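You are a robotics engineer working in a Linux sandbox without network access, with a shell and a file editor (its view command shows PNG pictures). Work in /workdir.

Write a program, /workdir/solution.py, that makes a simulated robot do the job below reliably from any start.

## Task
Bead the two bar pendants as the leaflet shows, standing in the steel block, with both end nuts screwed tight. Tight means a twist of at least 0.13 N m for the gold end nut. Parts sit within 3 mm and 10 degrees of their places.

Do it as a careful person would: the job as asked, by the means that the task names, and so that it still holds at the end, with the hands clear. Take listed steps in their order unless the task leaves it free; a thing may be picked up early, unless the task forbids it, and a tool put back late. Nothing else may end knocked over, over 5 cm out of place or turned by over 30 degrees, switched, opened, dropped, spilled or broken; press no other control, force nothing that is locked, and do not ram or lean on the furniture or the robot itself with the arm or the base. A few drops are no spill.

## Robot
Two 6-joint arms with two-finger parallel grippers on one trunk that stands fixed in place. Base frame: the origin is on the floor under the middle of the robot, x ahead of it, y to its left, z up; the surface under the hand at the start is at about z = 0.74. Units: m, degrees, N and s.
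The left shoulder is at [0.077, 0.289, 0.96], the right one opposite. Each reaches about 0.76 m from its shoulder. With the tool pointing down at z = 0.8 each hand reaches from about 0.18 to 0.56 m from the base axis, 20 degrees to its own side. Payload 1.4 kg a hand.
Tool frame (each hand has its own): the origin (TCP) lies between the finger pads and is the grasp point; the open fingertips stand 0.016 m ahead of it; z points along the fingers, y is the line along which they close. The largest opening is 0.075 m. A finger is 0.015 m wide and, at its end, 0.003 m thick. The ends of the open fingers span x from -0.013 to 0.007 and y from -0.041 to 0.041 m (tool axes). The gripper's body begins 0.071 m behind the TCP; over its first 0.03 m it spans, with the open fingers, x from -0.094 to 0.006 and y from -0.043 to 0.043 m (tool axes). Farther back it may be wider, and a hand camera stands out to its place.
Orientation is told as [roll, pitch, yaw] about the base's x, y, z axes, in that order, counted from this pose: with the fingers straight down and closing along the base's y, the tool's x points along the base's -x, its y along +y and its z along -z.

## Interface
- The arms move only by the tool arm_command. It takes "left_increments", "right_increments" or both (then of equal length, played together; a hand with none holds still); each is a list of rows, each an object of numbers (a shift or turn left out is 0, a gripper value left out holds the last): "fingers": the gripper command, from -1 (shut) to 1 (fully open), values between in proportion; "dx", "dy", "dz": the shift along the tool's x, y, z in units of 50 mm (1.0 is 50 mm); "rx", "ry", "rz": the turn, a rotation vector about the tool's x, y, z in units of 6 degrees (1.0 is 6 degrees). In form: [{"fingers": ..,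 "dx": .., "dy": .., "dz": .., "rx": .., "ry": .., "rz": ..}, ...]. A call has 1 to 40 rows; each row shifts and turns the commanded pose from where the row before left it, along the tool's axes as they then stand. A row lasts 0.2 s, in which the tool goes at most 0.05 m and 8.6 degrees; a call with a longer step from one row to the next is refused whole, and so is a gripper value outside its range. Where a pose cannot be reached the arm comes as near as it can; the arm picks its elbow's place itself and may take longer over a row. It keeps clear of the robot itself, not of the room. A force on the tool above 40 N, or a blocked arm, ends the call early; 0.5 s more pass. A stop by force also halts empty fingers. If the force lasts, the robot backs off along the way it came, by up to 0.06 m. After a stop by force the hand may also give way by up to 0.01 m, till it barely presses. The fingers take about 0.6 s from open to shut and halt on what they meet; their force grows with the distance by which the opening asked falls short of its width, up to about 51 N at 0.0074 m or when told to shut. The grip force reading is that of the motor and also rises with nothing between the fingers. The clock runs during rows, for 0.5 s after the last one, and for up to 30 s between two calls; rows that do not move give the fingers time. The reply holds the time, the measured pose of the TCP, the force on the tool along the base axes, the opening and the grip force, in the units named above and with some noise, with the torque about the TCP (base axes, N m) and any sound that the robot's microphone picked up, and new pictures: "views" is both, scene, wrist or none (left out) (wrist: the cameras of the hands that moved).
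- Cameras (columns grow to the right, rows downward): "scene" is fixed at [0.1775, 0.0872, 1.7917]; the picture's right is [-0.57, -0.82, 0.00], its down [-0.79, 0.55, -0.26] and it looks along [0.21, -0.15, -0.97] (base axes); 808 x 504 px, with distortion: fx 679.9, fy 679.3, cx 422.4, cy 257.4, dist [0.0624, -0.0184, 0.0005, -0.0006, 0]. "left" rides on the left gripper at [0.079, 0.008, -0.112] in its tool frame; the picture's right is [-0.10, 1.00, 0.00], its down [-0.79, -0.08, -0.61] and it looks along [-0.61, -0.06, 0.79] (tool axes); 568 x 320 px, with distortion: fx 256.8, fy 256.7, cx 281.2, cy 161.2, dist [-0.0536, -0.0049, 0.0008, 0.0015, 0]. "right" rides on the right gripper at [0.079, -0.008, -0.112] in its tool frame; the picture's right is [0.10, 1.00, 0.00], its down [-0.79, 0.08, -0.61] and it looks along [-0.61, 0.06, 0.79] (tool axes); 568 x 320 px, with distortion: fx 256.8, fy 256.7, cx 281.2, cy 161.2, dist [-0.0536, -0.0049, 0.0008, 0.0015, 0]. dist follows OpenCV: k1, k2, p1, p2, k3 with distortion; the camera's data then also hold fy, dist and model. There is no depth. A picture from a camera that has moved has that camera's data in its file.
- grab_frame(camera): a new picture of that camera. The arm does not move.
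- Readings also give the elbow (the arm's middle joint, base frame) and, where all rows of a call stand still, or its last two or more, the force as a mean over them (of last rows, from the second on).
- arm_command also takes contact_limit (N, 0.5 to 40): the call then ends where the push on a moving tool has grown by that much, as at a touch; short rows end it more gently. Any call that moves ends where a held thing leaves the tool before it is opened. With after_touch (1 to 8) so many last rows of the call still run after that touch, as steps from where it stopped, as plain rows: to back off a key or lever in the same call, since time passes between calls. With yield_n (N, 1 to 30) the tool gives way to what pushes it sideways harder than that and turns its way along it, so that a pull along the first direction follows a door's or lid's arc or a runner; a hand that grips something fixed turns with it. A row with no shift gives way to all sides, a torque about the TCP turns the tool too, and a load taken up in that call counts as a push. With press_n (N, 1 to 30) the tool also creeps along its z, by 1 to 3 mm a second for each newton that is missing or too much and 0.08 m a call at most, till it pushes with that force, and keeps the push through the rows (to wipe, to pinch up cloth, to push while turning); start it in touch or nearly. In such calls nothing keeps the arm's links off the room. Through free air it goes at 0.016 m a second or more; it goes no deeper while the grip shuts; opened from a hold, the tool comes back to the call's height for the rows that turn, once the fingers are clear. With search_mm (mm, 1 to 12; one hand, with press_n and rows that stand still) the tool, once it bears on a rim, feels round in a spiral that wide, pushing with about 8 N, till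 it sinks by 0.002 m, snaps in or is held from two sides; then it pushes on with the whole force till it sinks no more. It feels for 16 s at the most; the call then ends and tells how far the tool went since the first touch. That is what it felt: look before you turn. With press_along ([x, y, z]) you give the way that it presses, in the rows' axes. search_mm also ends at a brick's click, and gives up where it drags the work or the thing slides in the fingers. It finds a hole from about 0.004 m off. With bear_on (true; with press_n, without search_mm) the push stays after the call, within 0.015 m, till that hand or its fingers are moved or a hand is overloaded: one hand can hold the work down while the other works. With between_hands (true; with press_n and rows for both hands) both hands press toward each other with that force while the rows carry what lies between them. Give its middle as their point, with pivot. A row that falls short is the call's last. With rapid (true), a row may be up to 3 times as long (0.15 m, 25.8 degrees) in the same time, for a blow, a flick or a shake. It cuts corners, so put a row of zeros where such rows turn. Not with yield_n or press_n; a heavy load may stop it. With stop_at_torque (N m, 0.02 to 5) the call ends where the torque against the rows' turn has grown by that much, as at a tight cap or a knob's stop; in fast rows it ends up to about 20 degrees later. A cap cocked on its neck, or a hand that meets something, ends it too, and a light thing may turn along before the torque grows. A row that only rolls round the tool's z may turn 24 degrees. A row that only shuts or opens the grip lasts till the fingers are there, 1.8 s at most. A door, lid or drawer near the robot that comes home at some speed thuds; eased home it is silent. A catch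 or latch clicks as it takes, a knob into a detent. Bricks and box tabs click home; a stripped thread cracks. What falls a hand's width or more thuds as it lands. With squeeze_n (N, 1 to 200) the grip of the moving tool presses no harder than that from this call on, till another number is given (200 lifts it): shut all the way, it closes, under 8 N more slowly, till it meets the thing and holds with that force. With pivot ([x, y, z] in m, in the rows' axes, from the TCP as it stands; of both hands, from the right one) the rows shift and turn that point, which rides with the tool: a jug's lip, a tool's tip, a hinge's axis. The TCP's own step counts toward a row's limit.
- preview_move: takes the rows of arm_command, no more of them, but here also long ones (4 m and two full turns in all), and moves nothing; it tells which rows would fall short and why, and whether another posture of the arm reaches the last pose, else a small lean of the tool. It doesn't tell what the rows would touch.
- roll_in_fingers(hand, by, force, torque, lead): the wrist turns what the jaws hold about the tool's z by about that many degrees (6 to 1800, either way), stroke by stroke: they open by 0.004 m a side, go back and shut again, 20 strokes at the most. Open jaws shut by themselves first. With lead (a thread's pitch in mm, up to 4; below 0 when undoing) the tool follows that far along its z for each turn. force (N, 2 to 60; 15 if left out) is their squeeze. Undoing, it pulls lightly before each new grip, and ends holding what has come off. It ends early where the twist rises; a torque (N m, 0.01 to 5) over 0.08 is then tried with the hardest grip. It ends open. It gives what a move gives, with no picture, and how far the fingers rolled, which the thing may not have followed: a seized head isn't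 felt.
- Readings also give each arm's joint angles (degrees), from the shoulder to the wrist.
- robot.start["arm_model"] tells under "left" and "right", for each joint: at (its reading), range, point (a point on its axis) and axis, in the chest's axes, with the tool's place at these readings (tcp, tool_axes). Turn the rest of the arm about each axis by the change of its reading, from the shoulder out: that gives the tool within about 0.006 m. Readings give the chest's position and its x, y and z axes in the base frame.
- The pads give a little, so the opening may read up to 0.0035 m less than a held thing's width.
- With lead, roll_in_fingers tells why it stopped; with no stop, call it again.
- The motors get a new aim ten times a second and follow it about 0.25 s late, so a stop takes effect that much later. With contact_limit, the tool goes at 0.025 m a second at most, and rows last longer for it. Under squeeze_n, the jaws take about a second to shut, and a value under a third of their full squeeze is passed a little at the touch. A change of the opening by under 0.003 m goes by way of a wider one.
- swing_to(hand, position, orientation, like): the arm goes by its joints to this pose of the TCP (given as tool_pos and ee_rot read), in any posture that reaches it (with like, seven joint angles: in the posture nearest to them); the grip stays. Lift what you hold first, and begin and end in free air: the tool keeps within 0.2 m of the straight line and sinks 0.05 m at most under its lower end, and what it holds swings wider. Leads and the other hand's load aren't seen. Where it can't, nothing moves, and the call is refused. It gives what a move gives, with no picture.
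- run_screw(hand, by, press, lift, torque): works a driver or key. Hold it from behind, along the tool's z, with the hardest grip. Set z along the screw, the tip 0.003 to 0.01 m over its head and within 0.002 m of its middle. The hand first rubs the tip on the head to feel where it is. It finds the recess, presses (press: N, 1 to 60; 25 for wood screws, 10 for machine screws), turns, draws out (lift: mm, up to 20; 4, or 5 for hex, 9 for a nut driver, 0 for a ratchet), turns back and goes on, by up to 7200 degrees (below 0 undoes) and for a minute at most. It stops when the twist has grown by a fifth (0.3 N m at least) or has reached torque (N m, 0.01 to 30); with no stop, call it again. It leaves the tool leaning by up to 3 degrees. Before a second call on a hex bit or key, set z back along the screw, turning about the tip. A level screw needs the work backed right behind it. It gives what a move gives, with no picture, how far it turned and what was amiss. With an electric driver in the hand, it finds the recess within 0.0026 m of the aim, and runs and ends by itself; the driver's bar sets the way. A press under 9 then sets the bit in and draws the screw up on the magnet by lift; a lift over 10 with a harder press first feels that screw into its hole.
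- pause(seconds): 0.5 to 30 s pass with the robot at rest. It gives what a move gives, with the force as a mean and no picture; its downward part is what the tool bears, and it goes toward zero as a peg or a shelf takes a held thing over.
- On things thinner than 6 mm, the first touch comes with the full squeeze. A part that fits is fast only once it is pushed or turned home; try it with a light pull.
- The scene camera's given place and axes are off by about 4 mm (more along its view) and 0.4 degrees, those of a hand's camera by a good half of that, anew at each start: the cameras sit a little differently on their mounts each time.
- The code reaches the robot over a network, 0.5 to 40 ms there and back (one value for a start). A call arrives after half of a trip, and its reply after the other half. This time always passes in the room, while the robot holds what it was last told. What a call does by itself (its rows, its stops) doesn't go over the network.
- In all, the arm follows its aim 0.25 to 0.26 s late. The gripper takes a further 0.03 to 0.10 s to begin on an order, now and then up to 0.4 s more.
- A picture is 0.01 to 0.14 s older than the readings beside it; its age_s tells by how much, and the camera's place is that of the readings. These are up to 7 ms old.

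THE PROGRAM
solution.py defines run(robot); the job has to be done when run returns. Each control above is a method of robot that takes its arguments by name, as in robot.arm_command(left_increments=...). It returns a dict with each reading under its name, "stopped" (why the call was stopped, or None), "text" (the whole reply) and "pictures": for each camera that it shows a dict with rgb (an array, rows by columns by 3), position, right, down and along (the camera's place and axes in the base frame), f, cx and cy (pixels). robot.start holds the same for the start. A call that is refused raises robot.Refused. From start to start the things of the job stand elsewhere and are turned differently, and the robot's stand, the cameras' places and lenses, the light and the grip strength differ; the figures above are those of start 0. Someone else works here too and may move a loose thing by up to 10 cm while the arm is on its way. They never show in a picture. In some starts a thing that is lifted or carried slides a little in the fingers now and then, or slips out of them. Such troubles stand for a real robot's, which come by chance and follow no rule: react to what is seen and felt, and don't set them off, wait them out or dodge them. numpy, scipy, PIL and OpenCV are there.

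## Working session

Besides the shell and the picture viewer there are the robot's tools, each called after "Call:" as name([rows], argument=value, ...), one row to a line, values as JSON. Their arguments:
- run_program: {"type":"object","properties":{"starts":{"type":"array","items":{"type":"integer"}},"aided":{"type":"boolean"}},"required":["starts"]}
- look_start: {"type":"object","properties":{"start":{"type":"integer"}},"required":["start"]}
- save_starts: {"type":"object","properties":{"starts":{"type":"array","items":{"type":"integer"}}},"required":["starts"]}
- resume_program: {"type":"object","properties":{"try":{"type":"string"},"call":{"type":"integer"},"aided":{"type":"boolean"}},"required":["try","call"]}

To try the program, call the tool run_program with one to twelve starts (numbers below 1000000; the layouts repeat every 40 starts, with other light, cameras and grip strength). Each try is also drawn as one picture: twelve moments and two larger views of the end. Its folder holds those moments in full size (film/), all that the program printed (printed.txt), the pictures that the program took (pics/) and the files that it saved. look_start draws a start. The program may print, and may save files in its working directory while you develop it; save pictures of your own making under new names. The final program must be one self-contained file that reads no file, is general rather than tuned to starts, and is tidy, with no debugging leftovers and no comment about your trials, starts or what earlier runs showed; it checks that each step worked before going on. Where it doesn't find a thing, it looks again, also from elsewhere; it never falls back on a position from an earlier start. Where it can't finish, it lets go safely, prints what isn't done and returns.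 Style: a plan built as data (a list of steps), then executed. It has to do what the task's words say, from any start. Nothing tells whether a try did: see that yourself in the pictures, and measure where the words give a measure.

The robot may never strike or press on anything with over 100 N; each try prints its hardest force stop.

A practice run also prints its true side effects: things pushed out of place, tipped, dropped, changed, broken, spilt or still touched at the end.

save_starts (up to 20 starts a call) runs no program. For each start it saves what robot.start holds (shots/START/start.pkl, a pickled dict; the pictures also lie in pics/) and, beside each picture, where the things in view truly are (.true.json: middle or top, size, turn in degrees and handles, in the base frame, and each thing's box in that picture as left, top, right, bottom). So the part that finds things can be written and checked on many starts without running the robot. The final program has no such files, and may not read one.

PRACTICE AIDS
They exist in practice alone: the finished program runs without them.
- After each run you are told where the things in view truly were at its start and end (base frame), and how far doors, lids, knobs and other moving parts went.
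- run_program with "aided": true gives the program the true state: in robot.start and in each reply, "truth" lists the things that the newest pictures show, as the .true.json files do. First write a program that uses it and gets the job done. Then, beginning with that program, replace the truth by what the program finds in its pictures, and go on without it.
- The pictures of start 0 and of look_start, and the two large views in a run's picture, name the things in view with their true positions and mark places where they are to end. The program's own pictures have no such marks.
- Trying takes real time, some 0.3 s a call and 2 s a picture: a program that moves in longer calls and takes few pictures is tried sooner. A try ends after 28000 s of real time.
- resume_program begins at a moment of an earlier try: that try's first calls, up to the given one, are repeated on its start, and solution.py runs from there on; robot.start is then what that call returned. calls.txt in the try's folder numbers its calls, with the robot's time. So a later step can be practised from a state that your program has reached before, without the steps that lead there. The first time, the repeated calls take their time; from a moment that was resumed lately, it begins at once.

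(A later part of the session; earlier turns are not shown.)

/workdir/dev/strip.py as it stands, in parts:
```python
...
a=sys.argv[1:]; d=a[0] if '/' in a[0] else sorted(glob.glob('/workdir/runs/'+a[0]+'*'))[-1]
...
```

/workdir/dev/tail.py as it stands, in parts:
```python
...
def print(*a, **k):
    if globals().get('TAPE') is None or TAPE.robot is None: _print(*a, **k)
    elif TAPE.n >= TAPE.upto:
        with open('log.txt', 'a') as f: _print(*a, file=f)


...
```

```bash
cd /workdir; cat src/60_job.py src/90_plan.py exp/aid.py exp/a1.py; cat dev/build.py dev/tail.py
```

```text
# ---------------------------------------------------------------- the job

PARK = {"left": np.array([0.22, 0.42, 0.97]), "right": np.array([0.22, -0.42, 0.97])}
SIGN = {"left": 1, "right": -1}
SEARCH = np.array([[0, 0], [0, 0], [-1.3, 0], [1.3, 0], [0, 0], [-2.6, 0], [2.6, 0], [0, 1.3], [0, -1.3]]) / 1000


class Job:
    """The robot's skills, and what it knows of the work."""

    def __init__(self, robot):
        self.robot = robot
        self.calibration = Calibration()
        self.arms = {hand: Arm(robot, hand, self.calibration) for hand in HANDS}
        self.arm = None
        self.hold = None
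        self.parts = []
        self.strung = {side: [] for side in HANDS}

    @property
    def fixtures(self):
        return self.calibration.fixtures()

    def choices(self, side, part):
        others = [other for other in self.parts if other is not part]
        return Choices(self.arms, self.fixtures, others, self.strung, side)

    # ---- arms

    def park(self):
        """Move the working arm out of the way."""
        arm, self.arm = self.arm, None
        if arm:
            place = PARK[arm.hand]
            arm.travel((place, attitude(arm.bearing(place), 12)))

    def use(self, arm):
        if arm is not self.arm:
            self.park()
        self.arm = arm
        return arm

    # ---- looking

    def look(self, arm):
        """The hand's newest picture, posed by the fixtures that it shows."""
        view = arm.picture()
        if self.hold:
            held = self.hold.part.moved(self.hold.point, self.hold.axis)
            view.hidden |= cover(view, [held.points], 5)
        empty = [side for side in HANDS if not self.strung[side]]
        view.located = self.calibration.locate(arm, view, empty)
        log("look", arm.hand[0], view.located, f"{view.fits.sum()}/{len(view.fits)}")
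        return view

    def get_bearings(self):
        """Park the arms, find the board, and learn each arm's errors from pictures of it."""
        for hand, arm in self.arms.items():
            arm.learn_mount()
            arm.anchor()
            arm.go((PARK[hand], attitude(arm.bearing(PARK[hand]), 12)))
        scene = View(self.robot.grab_frame(camera="scene")["pictures"]["scene"])
        board = board_guesses(scene)[0]
        self.calibration.start_over(board)
        views = []
        for hand, arm in self.arms.items():
            self.use(arm)
            s = SIGN[hand]
            for (x, y, z), yaw, lean, opening in (
                    ((-0.09, 0.12, 0.93), -25, 15, 0.04), ((-0.06, 0.02, 0.9), -10, 25, 0.02),
                    ((0.01, 0.06, 0.91), -90, -15, 0.075), ((0.01, 0.19, 0.91), -90, -15, 0.075),
                    ((0.01, 0.33, 0.91), -80, -15, 0.075)):
                pose = self.fixtures.board.point([x, s * y, z]), attitude(s * yaw, lean)
                arm.travel(arm.eased(pose), opening=opening, look=True)
                arm.learn_mount()
                views.append(self.look(arm))
        self.survey(scene, views)

    def survey(self, scene, views):
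        raise NotImplementedError

    def find(self, name):
        found = [part for part in self.parts if part.name == name]
        if not found:
            raise Trouble(f"no {name} was found")
        return max(found, key=lambda part: part.centre[1])

    def sighted(self, view, part, doubt):
        """The part's middle, from its outline in a picture and the height at which it rests."""
        prior = np.diag([doubt, doubt, 1e-4]) ** 2
        reaches = (8, 6, 4, 3, 2, 2) if doubt > 0.003 else (4, 3, 2, 2)
        d, _, fits = fit_shape(view, part.points, prior, reaches)
        log("sighted", part.name, d * 1e3, round(fits.mean(), 2), (part.centre + d) * 1e3)
        if len(fits) < 10 or fits.mean() < 0.4:
            raise Trouble(f"the {part.name} was not where it had been seen")
        return part.centre + flat(d)

    def measure_hold(self, view):
        """Find the held part in the picture; its height in the fingers is known from the grip."""
        arm, part, point, axis = self.hold
        view = view.at(*arm.mount)
        view.hidden = np.zeros_like(view.hidden)
        ray = unit(point - view.p)
        prior = 0.002 ** 2 * (np.eye(3) - 0.99 * np.outer(ray, ray))
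        d, _, fits = fit_shape(view, part.moved(point, axis).points, prior, (4, 3, 2, 2))
        ray = unit(point + d - view.p)
        seen = view.p + ray * ((point - view.p) @ axis) / (ray @ axis)
        log("hold", seen * 1e3, (seen - point) * 1e3, round(fits.mean(), 2))
        self.hold = self.hold._replace(point=seen)

    def rod_tip(self, view, side):
        """Where the tip of a seated bar is."""
        tip = self.fixtures.slot(side) + BAR_HEIGHT * UP
        bare = 0.055 - 0.012 * (len(self.strung[side]) - 1)
        rod = np.maximum(ROD, [-1, -1, 0.002 - bare])
        d, _, fits = fit_shape(view, tip + rod, np.diag([0.001, 0.001, 1e-4]) ** 2, (3, 2, 2))
        log("rod", d * 1e3, round(fits.mean(), 2))
        return tip + flat(d)

    # ---- taking and putting down

    def pick(self, part, grip):
        """Set the fingertips down on either side of a part, and shut them on it."""
        arm, R, point, opening = grip
        self.use(arm)
        floor = float(self.fixtures.ground(part.centre))
        height = R[2] @ (point - fingertip(R))

        def level():
            return flat(part.centre) + (floor + height) * UP

        arm.travel(pose_for(point, level() + 0.025 * UP, R), opening=opening, look=True)
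        part.centre = self.sighted(self.look(arm), part, 0.004)
        for _ in range(4):
            arm.go(pose_for(point, level() + 0.007 * UP, R), step=0.006)
            if not arm.press_down(point, level(), R):
                raise Trouble("the fingertips did not meet the surface")
            above = arm.place(point)[2] - level()[2]
            log("touch", round(above * 1e3, 1))
            if above > 0.005:
                raise Trouble("the fingertips came down on something")
            self.calibration.touched(arm, point, level()[2])
            part.centre = self.sighted(self.look(arm), part, 0.002)
            off = (level() - arm.place(point)) @ rot_z(np.radians(yaw_and_lean(R)[0]))
            log("off", off * 1e3)
            if abs(off[0]) < 0.0025 and abs(off[1]) < 0.0035:
                break
        p, R = arm.pose
        arm.fingers(0, squeeze_n=part.kind.squeeze)
        log("shut", round(arm.opening * 1e3, 1))
        if not 0.0095 < arm.opening < 0.0165:
            raise Trouble(f"the fingers did not get hold of the {part.name}")
        middle = ((part.centre - p) @ R) * [1, 0, 1]
        middle += R[2] * (part.centre[2] - floor - R[2] @ (middle - fingertip(R)))
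        self.hold = Hold(arm, part, middle, unit((part.axis @ R) * [1, 0, 1]))
        self.parts.remove(part)
        arm.go((p + 0.004 * UP, R), (p + 0.02 * UP, R), step=0.008, look=True)
        self.measure_hold(self.look(arm))

    def release(self, opening=0.025):
        arm, self.hold = self.hold.arm, None
        arm.fingers(opening)

    def put_down(self, side):
        """Put the held part on a free place of the board."""
        arm, part, point, axis = self.hold
        placing = self.choices(side, part).put_down(self.hold)
        if placing is None:
            raise Trouble("there is no room to put a part down")
        _, place, R = placing
        arm.travel(pose_for(point, place + 0.008 * UP, R))
        arm.press_down(point, place, R)
        self.parts.append(part.moved(flat(arm.place(point)) + (BOARD_Z + part.kind.half) * UP, UP))
        self.release()

    def bring(self, name, side):
        """Get a part into a hand that can put it on; returns the tool's axes for that."""
        for _ in range(6):
            part = self.find(name)
            choices = self.choices(side, part)
            grip = choices.grip(part, self.arm)
            if grip is None:
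                raise Trouble(f"there is no way to grip the {name}")
            yaw = yaw_and_lean(grip.R)[0] - np.degrees(self.fixtures.stand.place[2])
            R = choices.over_slot(Hold(grip.arm, part, grip.point, part.axis @ grip.R), yaw)
            log("grip", name, part.centre, grip.arm.hand, np.round(yaw_and_lean(grip.R)), grip.point * 1e3, R is not None)
            self.pick(part, grip)
            if R is not None:
                return R
            self.put_down(side)
        raise Trouble(f"the {name} could not be brought into reach")

    # ---- putting together

    def insert(self, R, reach, mouth, mouth_in):
        """Lower the held part's end, a reach below its middle, into or onto a mouth; returns that."""
        arm = self.hold.arm

        def end():
            return self.hold.point - reach * self.hold.axis

        ahead = rot_z(np.radians(yaw_and_lean(R)[0]))
        if self.hold.part.kind is BAR:
            ahead = self.fixtures.block.R
        arm.travel(pose_for(end(), mouth + 0.013 * UP, R), look=True)
        for offset in SEARCH:
            view = self.look(arm)
            self.measure_hold(view)
            mouth = mouth_in(view)
            aim = mouth + ahead[:, :2] @ offset
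            log("  over", (arm.place(end()) - mouth) @ ahead * 1e3)
            for _ in range(3):
                arm.go(pose_for(end(), aim + 0.0035 * UP, R), step=0.003)
                log("  near", (arm.place(end()) - mouth) @ ahead * 1e3)
                if norm(flat(arm.place(end()) - aim)) < 0.001:
                    break
                arm.go(pose_for(end(), aim + 0.011 * UP, R), step=0.006)
            arm.follow([pose_for(end(), aim - 0.0045 * UP, R)], step=0.003)
            log("  in", offset * 1e3, (arm.place(end()) - mouth) @ ahead * 1e3)
            if arm.place(end())[2] < mouth[2] - 0.0028:
                return mouth
            arm.go(pose_for(end(), aim + 0.013 * UP, R), step=0.006, look=True)
        raise Trouble(f"the {self.hold.part.name} did not go on")

    def seat(self, name, side):
        """Stand a bar in a slot of the block."""
        R = self.bring(name, side)
        arm = self.hold.arm
        slot = self.insert(R, BAR.half + TAB_LENGTH, self.fixtures.slot(side),
                           lambda view: self.fixtures.slot(side))
        point = self.hold.point
        seated = flat(arm.place(point)) + (slot[2] + BAR.half) * UP
        arm.press_down(point, seated, R)
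        log("seated", (arm.place(point) - slot) * 1e3)
        if arm.place(point)[2] > seated[2] + 0.003:
            raise Trouble("the bar did not go down into its slot")
        self.release()
        self.strung[side].append(name)
        arm.go(pose_for(point, seated + 0.03 * UP, R), pose_for(point, seated + 0.075 * UP, R),
               step=0.02, look=True)
        self.rod_tip(self.look(arm), side)

    def put_on(self, name, side):
        """Bring a bead or a nut onto a bar's tip; returns the tip's place and the tool's axes."""
        R = self.bring(name, side)
        tip = self.fixtures.slot(side) + BAR_HEIGHT * UP
        return self.insert(R, self.hold.part.kind.half, tip, lambda view: self.rod_tip(view, side)), R

    def string(self, name, side):
        """Thread a bead onto a bar and lower it toward the one before."""
        tip, R = self.put_on(name, side)
        arm, _, point, _ = self.hold
        rest = BLOCK_Z + 2 * BAR.half + (2 * len(self.strung[side]) - 1) * BEAD.half
        low = flat(arm.place(point) + tip) / 2 + max(rest + 0.005, tip[2] - 0.025) * UP
        arm.follow([pose_for(point, low, R)], step=0.005)
        log("lowered", (arm.place(point) - low) * 1e3)
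        self.release()
        self.strung[side].append(name)
        arm.go(pose_for(point, tip + 0.012 * UP, R), step=0.012, look=True)
        self.look(arm)

    def cap(self, name, side):
        """Set a nut on a bar's tip."""
        tip, R = self.put_on(name, side)
        arm, _, point, _ = self.hold
        arm.press_down(point, tip + 0.003 * UP, R)
        log("capped", (arm.place(point) - tip) * 1e3)
        self.release()
        self.strung[side].append(name)
        arm.go(pose_for(point, tip + 0.022 * UP, R), step=0.012, look=True)
        self.look(arm)
# ---------------------------------------------------------------- the plan

PLAN = [
    (Job.seat, "bar", "left"), (Job.seat, "bar", "right"),
    (Job.string, "red", "left"), (Job.string, "green", "right"),
    (Job.string, "white", "left"), (Job.string, "blue", "right"),
    (Job.string, "black", "left"), (Job.string, "yellow", "right"),
    (Job.string, "white", "left"), (Job.string, "blue", "right"),
    (Job.cap, "nut", "left"), (Job.cap, "nut", "right"),
]


def run(robot):
    job = Job(robot)
    job.get_bearings()
    for skill, name, side in PLAN:
        log("=====", skill.__name__, name, side)
        skill(job, name, side)
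    job.park()
def tname(t):
    n=t['name']; return 'bar' if 'bar' in n else 'nut' if 'nut' in n else n.split()[0]
def _survey(self,scene,views):
    seen=[]
    for n,k,r in TAPE.log:
        for t in r.get('truth') or []:
            if not any(t['name']==u['name'] and norm(np.array(t['centre'])-u['centre'])<.008 for u in seen): seen.append(t)
    B=np.array([t for t in seen if 'board' in t['name']][0]['centre'])*[1,1,0]
    TAPE.to_world=lambda c:self.fixtures.board.point(np.array(c)-B)
    log('board',self.fixtures.board.place,B)
    self.parts=[Part('bar',p+UP*BAR.half) for p in self.fixtures.board.point(STAND_ON_BOARD+BARS_IN_STAND)]
    for t in seen:
        if 'bead' in t['name'].split() or 'nut' in t['name']: self.parts.append(Part(tname(t),TAPE.to_world(t['centre'])))
Job.survey=_survey
PLAN=PLAN[:10]
"""build.py [final] | [experiment.py] [tape upto]"""
import sys,glob
def source(): return '\n\n'.join(open(f).read().rstrip('\n')+'\n' for f in sorted(glob.glob('/workdir/src/*.py')))
if __name__=='__main__':
    a=sys.argv[1:]; s=source()
    if a[:1]!=['final']:
        if a and a[0].endswith('.py'): s+='\n\n'+open(a.pop(0)).read()
        s+='\nMAIN = run\nRESUME = %r\n'%((a[0],int(a[1])) if a else (),)+open('/workdir/dev/tail.py').read()
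    compile(s,'solution.py','exec'); open('/workdir/solution.py','w').write(s)


# ================================================================ development harness
import pickle as _pickle, os as _os, traceback as _tb
np.set_printoptions(precision=2, suppress=True, linewidth=190)


def _pack(r):
    r = dict(r)
    if r.get('pictures'):
        r['pictures'] = {k: dict(v, rgb=cv2.imencode('.png', v['rgb'])[1]) for k, v in r['pictures'].items()}
    return r


def _unpack(r):
    r = dict(r)
    if r.get('pictures'):
        r['pictures'] = {k: dict(v, rgb=cv2.imdecode(v['rgb'], 1)) for k, v in r['pictures'].items()}
    return r


class ReplayEnd(BaseException):
    pass


class Tape:
    """Records calls; replays the first `upto` calls of an old tape before going live."""
    def __init__(s, robot, old=None, upto=None):
        s.robot = robot; s.old = _pickle.load(open(old, 'rb')) if old else None
        s.upto = (len(s.old) - 1 if upto is None else upto) if old else 0
        s.Refused = robot.Refused if robot else type('Refused', (Exception,), {})
        s.start = _unpack(s.old[0][2]) if old else robot.start
        s.log = [('start', {}, _pack(s.start))]; s.truth = s.start.get('truth'); s.pics = 0; s.t = 0; s.seen = {}

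    @property
    def n(s): return len(s.log) - 1

    def __getattr__(s, name):
        def call(**kw):
            i = len(s.log)
            if i <= s.upto:
                if s.old[i][0] != name: raise ReplayEnd(f'diverged at {i}: {name} for {s.old[i][0]}')
                s.log.append(s.old[i]); r = _unpack(s.old[i][2])
            elif s.robot is None: raise ReplayEnd('end of tape')
            else:
                r = getattr(s.robot, name)(**kw); s.log.append((name, kw, _pack(r)))
            if r.get('truth'): s.truth = r['truth']
            s.t = r.get('t', s.t)
            if r.get('stopped'): print('!!!! stopped', i, r['stopped'])
            s.pics += len(r.get('pictures') or {})
            return r
        return call


_print = print


def print(*a, **k):
    if globals().get('TAPE') is None or TAPE.robot is None: _print(*a, **k)
    elif TAPE.n >= TAPE.upto:
        with open('log.txt', 'a') as f: _print(*a, file=f)


def log(*a):
    if globals().get('TAPE') is not None: print(TAPE.n, '%.0f' % TAPE.t, *a)


def run(robot):
    global TAPE
    TAPE = Tape(robot, *RESUME)
    try:
        MAIN(TAPE)
    except Exception:
        print(_tb.format_exc()); _print(_tb.format_exc()[-300:])
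    finally:
        _pickle.dump(TAPE.log, open('tape.pkl', 'wb'))
        _print('calls', TAPE.n, 'pictures', TAPE.pics)
```

```bash
cd /workdir; cat dev/lib.py dev/strip.py dev/ed.py dev/poses.py; ls runs | tail -40; cat exp/e9.py
```

```text
import sys,glob,pickle
sys.path.insert(0,'/workdir/dev')
for _f in sorted(glob.glob('/workdir/src/*.py')): exec(compile(open(_f).read(),_f,'exec'))
_main=globals().get('run')
exec(open('/workdir/dev/tail.py').read())
run=_main
def last_run(start=None): return sorted(glob.glob('/workdir/runs/*_start%s'%('*' if start is None else start)))[-1]
def load_tape(d): return [(n,k,_unpack(r)) for n,k,r in pickle.load(open(d+'/tape.pkl','rb'))]
def crop(rgb,uv,h=40,S=4,flip=False):
    M=np.float32([[1/S,0,uv[0]-h+.5/S],[0,1/S,uv[1]-h+.5/S]])
    im=cv2.warpAffine(np.ascontiguousarray(rgb[...,::-1]),M,(2*h*S,2*h*S),flags=cv2.INTER_CUBIC|cv2.WARP_INVERSE_MAP)
    return im[::-1,::-1].copy() if flip else im
def sheet(ims,n,name='/workdir/tmp/a.png'):
    ims=list(ims)+[ims[0]*0]*(-len(ims)%n); cv2.imwrite(name,np.vstack([np.hstack(ims[i:i+n]) for i in range(0,len(ims),n)]))
def label(im,t): cv2.putText(im,str(t),(3,14),0,.45,(0,255,0),1,cv2.LINE_AA); return im
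def scatter(x,y,cols=None,size=420,title=''):
    x=np.array(x,float);y=np.array(y,float); im=np.full((size,size,3),255,np.uint8)
    def sc(v): lo,hi=v.min(),v.max(); hi+=1e-9; return lo,hi,40+(v-lo)/(hi-lo)*(size-55)
    a,b,u=sc(x); c,d,w=sc(y)
    for t in np.linspace(0,1,5):
        k=int(40+t*(size-55)); cv2.line(im,(k,0),(k,size),(225,)*3); cv2.line(im,(0,size-k),(size,size-k),(225,)*3)
        cv2.putText(im,'%.3g'%(a+t*(b-a)),(k-18,size-8),0,.35,(0,0,0)); cv2.putText(im,'%.3g'%(c+t*(d-c)),(0,size-k),0,.35,(0,0,0))
    for i in range(len(x)): cv2.circle(im,(int(u[i]),size-int(w[i])),3,(0,0,0) if cols is None else tuple(int(t) for t in cols[i]),-1)
    cv2.putText(im,title,(50,12),0,.45,(0,0,0)); return im
def overlay(view,pts,centre=None,h=20,S=10,flip=True,stretch=False):
    uv=view.project(pts); c=uv.mean(0) if centre is None else np.array(centre,float)
    im=crop(view.rgb,c,h,S)
    if stretch: im=((im-float(im.min()))/(float(im.max())-im.min())*255).astype(np.uint8)
    for u in (uv-c+h)*S-.5: cv2.circle(im,(int(u[0]*4),int(u[1]*4)),5,(0,255,0),-1,cv2.LINE_AA,2)
    return im[::-1,::-1].copy() if flip else im
def replay(exp,tape,upto=None):
    """runs an experiment file on a tape, offline"""
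    global TAPE
    TAPE=Tape(None,tape+'/tape.pkl',upto); exec(open(exp).read(),globals())
    try: run(TAPE)
    except ReplayEnd as e: _print(e)
def rerun(d,patch=None,quiet=True):
    """replays a run offline with the solution.py that it ran; returns its globals"""
    s=open(d+'/solution.py').read(); G={'__name__':'x'}; exec(compile(s,'old','exec'),G)
    if quiet: G['print']=lambda *a,**k:None
    if patch: patch(G)
    G['TAPE']=G['Tape'](None,d+'/tape.pkl')
    try: G['MAIN'](G['TAPE'])
    except BaseException as e: _print('  end:',repr(e)[:100])
    return G
"""strip.py run from [to] [h S n dy]: crops around the fingertips"""
import sys
exec(open('/workdir/dev/lib.py').read())
a=sys.argv[1:]; d=a[0] if '/' in a[0] else sorted(glob.glob('/workdir/runs/'+a[0]+'*'))[-1]
v=[int(x) for x in a[1:]]; v+= [0,9999,36,4,5,0][len(v):]
T=load_tape(d); ims=[]
for i,(n,k,r) in enumerate(T):
    if v[0]<=i<=v[1] and r.get('pictures'):
        for h,p in r['pictures'].items():
            if h=='scene': continue
            ims.append(label(crop(p['rgb'],(280,125-v[5]),v[2],v[3],True) if v[2] else np.ascontiguousarray(p['rgb'][::-1,::-1,::-1]),f'{i} {h[0]}'))
sheet(ims,v[4])
def sub(f,a,b,n=1):
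    f='/workdir/'+f; s=open(f).read(); assert a in s,(f,a); open(f,'w').write(s.replace(a,b) if n==0 else s.replace(a,b,n))
def span(f,a,b,new):
    """replace from the start of a up to (not including) b; b=None: to the end"""
    f='/workdir/'+f; s=open(f).read(); i=s.index(a); j=len(s) if b is None else s.index(b,i+1); open(f,'w').write(s[:i]+new+s[j:])
"""independent true poses of the tool for each hand picture of a run -> poses.pkl"""
exec(open('/workdir/dev/lib.py').read())
def poses(d):
    out=[]; S={}
    def patch(G):
        J=G['Job']; gb=J.get_bearings; rd=G['Arm'].read
        def read(self,reply):
            rd(self,reply); S[self.hand]=self
            if self.hand in (reply.get('pictures') or {}): out.append(dict(n=G['TAPE'].n,hand=self.hand,q=self.q.copy(),play=self.play.copy(),pic=reply['pictures'][self.hand],opening=self.opening,force=reply[self.hand+'_force']))
        G['Arm'].read=read
    G=rerun(d,patch); B=[t for n,k,r in G['TAPE'].log for t in r.get('truth') or [] if 'board' in t['name']][0]['centre']
    F=Fixtures([B[0],B[1],0]); last={}
    for o in out:
        m=S[o['hand']].mount; v=View(o.pop('pic')).at(*m); v.hidden=cover(v,hand_hulls(o['opening']),4)
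        p,R=forward(o['hand'],o['q']); best=None
        for guess in (np.zeros(3),last.get(o['hand'])):
            if guess is None: continue
            Rg=rot(guess)@R; w=v.at(p+Rg@m[0],Rg@m[1])
            try: turn=rough_turn(w,F,32)
            except Exception: continue
            w=w.nudged(np.r_[0,0,0,turn])
            dd,info,fits=fit_fixtures(w,F,np.diag([.012]*3+[.05]*3+[1e-5]*3)**2,(10,8,6,4,3,2,2),HANDS)
            if best is None or fits.sum()>best[2].sum(): best=(w.nudged(dd),info,fits)
        if best is None: o['ok']=False; continue
        w,info,fits=best; Rt=w.R@m[1].T; pt=w.p-Rt@m[0]
        o.update(cam=(w.p,w.R),info=info[:6,:6],true=(pt,Rt),read=(p,R),fits=(fits.sum(),len(fits)),ok=fits.mean()>.6 if len(fits) else False,mount=m)
        if o['ok']: last[o['hand']]=rot_vector(Rt@R.T)
    pickle.dump(out,open(d+'/poses.pkl','wb')); return out
if __name__=='__main__':
    np.set_printoptions(precision=1,linewidth=200,floatmode='fixed')
    for d in sys.argv[1:]:
        for o in poses(d):
            if not o['ok'] or d!=sys.argv[1]: continue
            A=rot_z(o['q'][0]); sd=np.sqrt(np.diag(np.linalg.inv(o['info']+np.diag([1e2]*3+[1]*3))))
            _print(o['n'],o['hand'][0],np.degrees(o['q']).round().astype(int),'dp',(o['true'][0]-o['read'][0])@A*1e3,'dr',np.degrees(rot_vector(o['true'][1]@o['read'][1].T)@A),'sd %.1f %.2f'%(norm(sd[:3])*1e3,np.degrees(norm(sd[3:]))),*o['fits'])
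002_start1
004_start0
005_start0
005_start2
005_start5
006_start0
007_start2
008_start2
009_start2
010_start2
011_start2
012_start2
013_start2
014_start0
014_start1
014_start2
014_start3
015_start16
015_start18
015_start20
015_start27
015_start31
015_start37
016_start40
016_start41
016_start42
016_start44
016_start46
016_start53
017_start40
018_start40
019_start40
019_start44
020_start41
020_start43
020_start59
021_start41
021_start42
022_start41
    def held(v,g,shape=BEAD):
        P,RR=a.pose; c=P+RR@g; v.hidden[:]=False; ray=unit(c-v.p); e1=unit(np.cross(ray,UP)); e2=np.cross(UP,e1)
        d,_,f,_=fit_shape(v,shape+c,.002**2*(np.eye(3)-.99*np.outer(ray,ray)),(4,3,2,2))
        r2=unit(c+d-v.p); u=RR@up; c2=v.p+r2*((c-v.p)@u)/(r2@u)
        return (c2-P)@RR,f.mean()
    def rod(v):
        S=flat(cal.fixtures().slots['right'].place)+UP*BLOCK_Z; v.hidden[:]=False
        d,_,f,_=fit_shape(v,COLLAR+S,np.diag([.001,.001,.0001])**2,(3,2,2)); d2,_,f2,_=fit_shape(v,ROD+S,np.diag([.001,.001,.0001])**2,(3,2,2))
        print('   collar',d*1e3,f.mean().round(2),'rod',d2*1e3,f2.mean().round(2)); return S+d2*[1,1,0]+UP*.064

    def show(name): print([(t['centre'],t['tilt'],t['yaw']) for t in truth(name)+truth('bar') if norm(np.array(t['centre'][:2])-slot[:2])<.02])
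    def enter(g,R,half,depth,shape):
        a.go((slot+[0,0,.064+half+.016]-R@g,R),step=.01,look=True); v=look(a,'over',('left',)); g,f=held(v,g,shape); print('g',g*1e3,f); tip=rod(v)
        def err(): P,RR=a.pose; e=P+RR@g-tip-UP*half; print('    err',e@fw*1e3); return e
        for attempt in range(3):
            e=err(); a.nudge(g,-e+UP*.008,look=True); look(a,'',('left',))
            e=err(); a.nudge(g,-e+UP*.003); e=err()
            for k in range(3):
                if norm(e[:2])<.0006: break
                a.nudge(g,-flat(e)); e=err()
            a.nudge(g,-e-UP*depth,look=True); look(a,'',('left',)); e=err(); state(a)
            if e[2]<-depth+.0015: return g,tip
            a.go((tip+[0,0,half+.012]-R@g,R),step=.005)
        return g,tip
    g=g-up*(g@up)+up*(np.array([.0062,0,.016])@up+.006)
    R=attitude(a.bearing(slot),22); fw=rot_z(np.radians(a.bearing(slot)))
    g,tip=enter(g,R,.006,.004,BEAD); show('white')
    a.follow([(tip+[0,0,-.015]-R@g,R)],step=.004,look=True); look(a,'',('left',)); show('white')
    a.fingers(.024,look=True); state(a,'released'); look(a,'',('left',)); show('white')
    a.go((tip+[0,0,.04]-R@g,R),step=.01)
    nut=np.array([.377,-.091,.758]); R=attitude(20,15); G=np.array([0,0,.0094]); p=nut-R@G
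    a.go((p+[0,0,.12],R)); a.go((p+[0,0,.02],R),step=.02,look=True); look(a,'over',('left',))
    P,RR=a.pose; a.nudge(G,nut+UP*.003-P-RR@G,step=.004); P,RR=a.pose; a.nudge(G,nut-UP*.002-P-RR@G); state(a,'down')
    a.fingers(0,look=True,squeeze_n=20); state(a,'shut'); look(a,'',('left',)); P,RR=a.pose
    g=(nut-P)@RR; up=UP@RR; print('g',g*1e3); g=g-up*(g@up)+up*(np.array([.0062,0,.016])@up+.008); print('g',g*1e3)
    NUT=rings([(6.5,-8),(6.5,1.5)]+[(6.5*np.cos(t),1.5+6.5*np.sin(t)) for t in np.linspace(.2,1.5,7)])
    a.go((p+[0,0,.13],R),step=.02); b=a.bearing(slot); R=attitude(b+55,15); a.go((slot+[0,0,.11]-R@g,R))
    g,tip=enter(g,R,.008,.003,NUT); show('nut')
    for k in range(4):
        P,RR=a.pose; z=(P+RR@g)[2]; c=flat(tip)+UP*z
        def ring(y0,y1): return [(c-attitude(b+y,15)@g,attitude(b+y,15)) for y in np.linspace(y0,y1,15)[1:]]
        a.follow(ring(55,-55),turn=8.3,push=-1.5*UP,look=True); state(a,'turned'); look(a,'',('left',)); show('nut'); P,RR=a.pose; print((P+RR@g-tip)*1e3,np.degrees(a.last_aim-a.q))
        a.fingers(.022,look=True); show('nut'); a.follow(ring(-55,55),turn=8.3); a.fingers(0,squeeze_n=20); state(a,'shut')
```

View /workdir/start0/pics/000_scene.png

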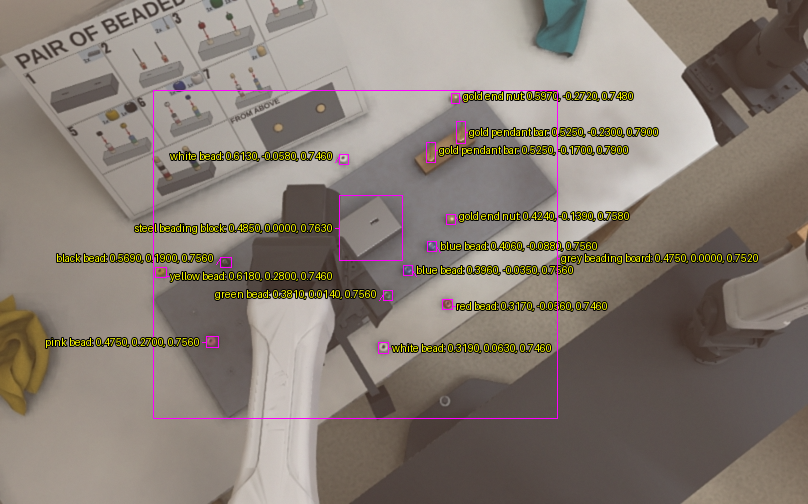

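```bash
cd /workdir; cat runs/016_start44/log.txt | cut -c1-150 | sed -n 1,140p; ls runs/016_start44; python3 -c "
import pickle
L=pickle.load(open('dev/layouts.pkl','rb'))
for t in L[16]: print(t)
"
```

```text
6 13 look l True 298/338
7 16 look l True 312/360
8 20 look l True 202/227
9 22 look l True 80/117
10 24 look l True 71/102
12 34 look r True 319/373
13 37 look r True 306/397
14 42 look r True 114/174
15 44 look r True 170/203
16 46 look r True 106/169
16 46 board [ 0.37 -0.06  0.  ] [ 0.38 -0.05  0.  ]
16 46 ===== seat bar left
16 46 grip bar [ 0.42 -0.23  0.77] right [11. 21.] [ 1.   0.  12.1] True
17 52 look r True 339/404
17 52 sighted bar [0.57 0.22 0.01] 0.98 [ 416.57 -228.08  768.71]
19 55 touch 1.8
20 55 look r True 327/394
20 55 sighted bar [0.09 0.29 0.01] 0.82 [ 416.65 -227.8   768.71]
20 55 off [ 4.19  1.64 -1.69]
22 58 touch 1.6
23 58 look r True 332/399
23 58 sighted bar [ 0.12  0.06 -0.02] 0.9 [ 416.77 -227.74  768.68]
23 58 off [ 0.64  0.86 -1.62]
24 60 shut 12.8
25 62 look r True 347/397
25 62 hold [ 3.6   0.09 12.18] [ 2.84  0.1  -1.09] 0.95
26 65 look r True 339/346
26 65 hold [ 2.88 -0.02 12.46] [-0.73 -0.11  0.28] 0.6
26 65   over [-0.19  1.11 10.68]
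27 67   near [ 0.18 -1.94  2.88]
29 69   near [ 1.42 -0.66  4.73]
31 71   near [ 0.32 -2.43  4.13]
33 74   in [0. 0.] [-1.99 -1.43  1.43]
34 76 look r True 345/352
34 76 hold [ 2.97  0.03 12.42] [ 0.1   0.05 -0.04] 0.7
34 76   over [-0.57 -1.8  10.77]
35 77   near [-1.49 -0.71  1.78]
37 79   near [-0.02 -0.28  1.62]
38 81   in [0. 0.] [0.63 0.83 1.25]
39 82 look r True 341/348
39 82 hold [ 3.03 -0.07 12.4 ] [ 0.05 -0.1  -0.02] 0.68
39 82   over [-0.2  -1.72 11.49]
40 84   near [-2.27 -1.44  1.93]
42 86   near [-1.76 -0.78  3.21]
43 87   in [-1.3  0. ] [-1.18  0.63  0.65]
44 89 look r True 341/347
44 89 hold [ 2.96 -0.09 12.43] [-0.07 -0.02  0.03] 0.62
44 89   over [-0.86 -0.74 12.36]
45 90   near [ 1.   -1.48  3.53]
47 93   near [ 1.03 -1.59  2.95]
49 95   near [ 0.36 -1.76  2.32]
51 98   in [1.3 0. ] [ 1.76 -0.93  1.49]
52 99 look r True 342/349
52 99 hold [ 3.04 -0.02 12.4 ] [ 0.08  0.07 -0.03] 0.7
52 99   over [ 0.45 -1.4  11.8 ]
53 101   near [-2.33 -3.47  1.59]
55 103   near [-2.17 -1.89  1.81]
57 106   near [ 0.03 -1.61  3.56]
59 109   in [0. 0.] [-0.01 -0.3  -1.  ]
60 110 look r True 331/341
60 110 hold [ 3.   -0.07 12.41] [-0.04 -0.05  0.02] 0.7
60 110   over [ 1.14  1.38 13.43]
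61 112   near [-3.38 -0.45  2.44]
62 113   in [-2.6  0. ] [-2.58 -0.46  1.42]
63 115 look r True 340/352
63 115 hold [ 3.01 -0.06 12.41] [ 0.01  0.01 -0.  ] 0.63
63 115   over [-2.37 -0.3  12.46]
64 116   near [5.89 0.7  4.57]
66 119   near [ 1.23 -0.57  1.7 ]
68 121   near [ 0.79 -1.68  2.9 ]
70 124   in [2.6 0. ] [ 0.23 -0.31 -7.32]
71 126 seated [0.14 0.03 5.89]
73 128 look r True 261/264
73 128 rod [-0.33 -0.62 -0.01] 0.88
73 128 ===== seat bar right
73 128 grip bar [ 0.42 -0.29  0.77] right [ 2. 21.] [ 1.   0.  12.1] True
74 132 look r True 273/289
74 132 sighted bar [0.34 0.07 0.01] 0.85 [ 416.34 -288.23  768.71]
76 136 touch 2.1
77 136 look r True 253/277
77 136 sighted bar [ 0.18 -0.2   0.01] 0.7 [ 416.52 -288.43  768.71]
77 136 off [ 3.68  0.31 -1.58]
79 138 touch 1.6
80 138 look r True 257/276
80 138 sighted bar [ 0.13  0.16 -0.01] 0.78 [ 416.65 -288.27  768.69]
80 138 off [-0.62  0.65 -1.73]
81 140 shut 12.9
82 142 look r True 277/287
82 142 hold [ 4.84  0.04 11.7 ] [ 2.88  0.03 -1.13] 0.97
83 146 look r True 419/425
83 146 hold [ 4.33 -0.2  11.9 ] [-0.5  -0.24  0.2 ] 0.68
83 146   over [-0.54  1.78  9.44]
84 147   near [-0.67 -0.85  2.19]
86 150   near [-1.32  0.23  2.7 ]
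88 152   near [-1.48  0.33  2.49]
90 155   in [0. 0.] [-1.36  0.26 -5.43]
91 157 seated [-0.5  -0.11  5.74]
93 160 look r True 357/366
93 160 rod [-1.36 -0.32 -0.02] 0.92
93 160 ===== string red left
93 160 grip red [0.42 0.33 0.75] left [ 5. 21.] [ 1.    0.   11.57] True
95 167 look l True 75/131
95 167 sighted red [ 0.46 -2.1  -0.  ] 0.46 [418.46 327.9  746.  ]
100 174 touch -7.5
101 174 look l True 105/161
101 174 sighted red [ 0.83  0.46 -0.02] 0.7 [419.29 328.36 745.98]
101 174 off [10.2  -2.36  0.73]
103 177 touch 0.1
104 177 look l True 103/156
104 177 sighted red [-1.2  -0.38 -0.02] 0.66 [418.09 327.98 745.98]
104 177 off [1.43 0.12 0.43]
105 179 shut 14.1
106 181 look l True 81/135
106 181 hold [-0.79 -0.25 12.23] [-0.45 -0.25  0.17] 0.76
107 185 look l True 288/305
107 185 hold [-0.75 -0.02 12.22] [ 0.04  0.24 -0.01] 0.97
107 185 rod [-0.34  0.99 -0.02] 0.97
107 185   over [-2.93 -0.61 12.48]
108 187   near [-1.09  0.14  2.71]
110 189   near [-0.09 -0.06  3.55]
111 191   in [0. 0.] [ 0.66  0.01 -4.03]
112 193 lowered [-0.43  0.42  1.71]
114 195 look l True 296/314
114 195 ===== string green right
114 195 grip green [0.28 0.   0.76] left [-54.  21.] [ 1.    0.   11.57] True
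115 199 look l True 222/290
115 199 sighted green [ 2.11  1.12 -0.03] 0.91 [282.11   1.12 755.97]
117 202 touch 0.8
118 202 look l True 173/266
118 202 sighted green [0.05 0.12 0.  ] 0.85 [282.16   1.24 756.  ]
118 202 off [ 0.31  0.35 -0.72]
119 204 shut 14.4
120 206 look l True 204/288
120 206 hold [ 1.24  0.29 11.48] [ 0.52  0.29 -0.2 ] 0.39
121 209 look l True 215/222
121 209 hold [ 4.04  0.05 10.4 ] [ 2.8  -0.25 -1.08] 0.92
121 209 rod [-0.39  0.52 -0.01] 0.95
121 209   over [-0.52 -6.33 16.14]
122 211   near [ 0.28 -1.3   5.56]
124 213   near [-0.12 -0.97  2.95]
calls.txt
film
film.png
log.txt
pics
poses.pkl
printed.txt
solution.py
tape.pkl
{'name': 'gold pendant bar', 'centre': [0.375, -0.27, 0.79], 'size': [0.014, 0.014, 0.076], 'yaw': -90.0, 'tilt': 0, 'foot_top_z': [0.752, 0.828], 'box': [439, 201, 446, 220]}
{'name': 'red bead', 'centre': [0.192, -0.049, 0.746], 'size': [0.015, 0.015, 0.012], 'yaw': -145.0, 'tilt': 0, 'foot_top_z': [0.74, 0.752], 'box': [389, 326, 395, 331]}
{'name': 'white bead', 'centre': [0.243, -0.034, 0.756], 'size': [0.015, 0.015, 0.012], 'yaw': 63.0, 'tilt': 0, 'foot_top_z': [0.75, 0.762], 'box': [371, 307, 379, 315]}
{'name': 'black bead', 'centre': [0.184, 0.148, 0.746], 'size': [0.015, 0.015, 0.012], 'yaw': 86.0, 'tilt': 0, 'foot_top_z': [0.74, 0.752]}
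{'name': 'white bead', 'centre': [0.278, -0.239, 0.756], 'size': [0.015, 0.015, 0.012], 'yaw': -13.0, 'tilt': 0, 'foot_top_z': [0.75, 0.762], 'box': [447, 253, 455, 261]}
{'name': 'gold pendant bar', 'centre': [0.375, -0.33, 0.79], 'size': [0.014, 0.014, 0.076], 'yaw': -90.0, 'tilt': 0, 'foot_top_z': [0.752, 0.828], 'box': [462, 191, 468, 209]}
{'name': 'green bead', 'centre': [0.411, 0.084, 0.756], 'size': [0.015, 0.015, 0.012], 'yaw': 6.0, 'tilt': 0, 'foot_top_z': [0.75, 0.762], 'box': [290, 266, 299, 274]}
{'name': 'blue bead', 'centre': [0.498, 0.012, 0.746], 'size': [0.015, 0.015, 0.012], 'yaw': -95.0, 'tilt': 0, 'foot_top_z': [0.74, 0.752], 'box': [309, 225, 317, 232]}
{'name': 'yellow bead', 'centre': [0.432, 0.05, 0.756], 'size': [0.015, 0.015, 0.012], 'yaw': 2.0, 'tilt': 0, 'foot_top_z': [0.75, 0.762]}
{'name': 'blue bead', 'centre': [0.198, -0.189, 0.746], 'size': [0.015, 0.015, 0.012], 'yaw': 81.0, 'tilt': 0, 'foot_top_z': [0.74, 0.752], 'box': [445, 294, 452, 302]}
{'name': 'gold end nut', 'centre': [0.346, -0.192, 0.758], 'size': [0.013, 0.013, 0.016], 'yaw': -31.0, 'tilt': 0, 'foot_top_z': [0.75, 0.766], 'box': [416, 238, 422, 245]}
{'name': 'gold end nut', 'centre': [0.338, -0.418, 0.746], 'size': [0.013, 0.013, 0.016], 'yaw': -180.0, 'tilt': 90, 'foot_top_z': [0.738, 0.754], 'box': [498, 205, 505, 212]}
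{'name': 'purple bead', 'centre': [0.27, 0.122, 0.756], 'size': [0.015, 0.015, 0.012], 'yaw': -90.0, 'tilt': 0, 'foot_top_z': [0.75, 0.762], 'box': [295, 330, 303, 339]}
{'name': 'steel beading block', 'centre': [0.335, -0.1, 0.763], 'size': [0.13, 0.064, 0.026], 'yaw': -90.0, 'tilt': 0, 'foot_top_z': [0.75, 0.776], 'box': [352, 236, 417, 287]}
{'name': 'pink bead', 'centre': [0.325, 0.17, 0.756], 'size': [0.015, 0.015, 0.012], 'yaw': -90.0, 'tilt': 0, 'foot_top_z': [0.75, 0.762], 'box': [264, 319, 272, 326]}
{'name': 'grey beading board', 'centre': [0.325, -0.1, 0.752], 'size': [0.62, 0.22, 0.024], 'yaw': -90.0, 'tilt': 0, 'foot_top_z': [0.74, 0.764], 'box': [239, 180, 530, 382]}
```

```bash
cd /workdir; ls -lt tmp | head -30; df -h /workdir | tail -1; du -sh runs; ls runs/021_start41 runs/022_start41; ls runs/021_start41/pics | wc -l
```

```text
total 378612
-rw-r--r-- 1 agent agent       960 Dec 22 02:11 t.py
-rw-r--r-- 1 agent agent    825044 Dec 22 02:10 a.png
-rw-r--r-- 1 agent agent      1139 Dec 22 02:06 ard2.py
-rw-r--r-- 1 agent agent      2499 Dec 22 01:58 ba.py
-rw-r--r-- 1 agent agent      1608 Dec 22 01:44 e.py
-rw-r--r-- 1 agent agent      3236 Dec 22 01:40 ard.py
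-rw-r--r-- 1 agent agent       851 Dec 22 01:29 t2.py
-rw-r--r-- 1 agent agent       647 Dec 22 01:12 t4.py
-rw-r--r-- 1 agent agent      1195 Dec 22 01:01 t3.py
-rw-r--r-- 1 agent agent    275216 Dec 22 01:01 lags.pkl
-rw-r--r-- 1 agent agent      1540 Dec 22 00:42 o1.txt
-rw-r--r-- 1 agent agent      1522 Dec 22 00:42 o0.txt
-rw-r--r-- 1 agent agent 107727498 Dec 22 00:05 v.pkl
-rw-r--r-- 1 agent agent  51853176 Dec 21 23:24 fits_g2.2.pkl
-rw-r--r-- 1 agent agent  51852872 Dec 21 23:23 fits_g1.pkl
-rw-r--r-- 1 agent agent  51852796 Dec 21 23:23 fits_g0.pkl
-rw-r--r-- 1 agent agent  54726010 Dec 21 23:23 fits2.pkl
-rw-r--r-- 1 agent agent  54715217 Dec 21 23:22 fits.pkl
-rw-r--r-- 1 agent agent   1250587 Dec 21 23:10 b.png
-rw-r--r-- 1 agent agent   5560100 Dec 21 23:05 m0.png
-rw-r--r-- 1 agent agent       373 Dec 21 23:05 mont.py
-rw-r--r-- 1 agent agent       705 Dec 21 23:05 tab.py
-rw-r--r-- 1 agent agent   1012810 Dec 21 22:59 m18.png
-rw-r--r-- 1 agent agent   3026472 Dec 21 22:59 m12.png
-rw-r--r-- 1 agent agent   2941833 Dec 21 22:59 m6.png
/dev/vda        252G  2.5G   79G   3% /
592M	runs
runs/021_start41:
calls.txt
film
film.png
log.txt
pics
poses.pkl
printed.txt
solution.py
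tape.pkl

runs/022_start41:
calls.txt
film
film.png
log.txt
pics
poses.pkl
printed.txt
solution.py
tape.pkl
34
```

```bash
cd /workdir; rm -f tmp/fits*.pkl tmp/v.pkl; python3 dev/strip.py 016_start44 93 330 36 4 6 0; python3 -c "
import cv2; im=cv2.imread('tmp/a.png'); print(im.shape)"
```

```text
(2592, 1728, 3)
```

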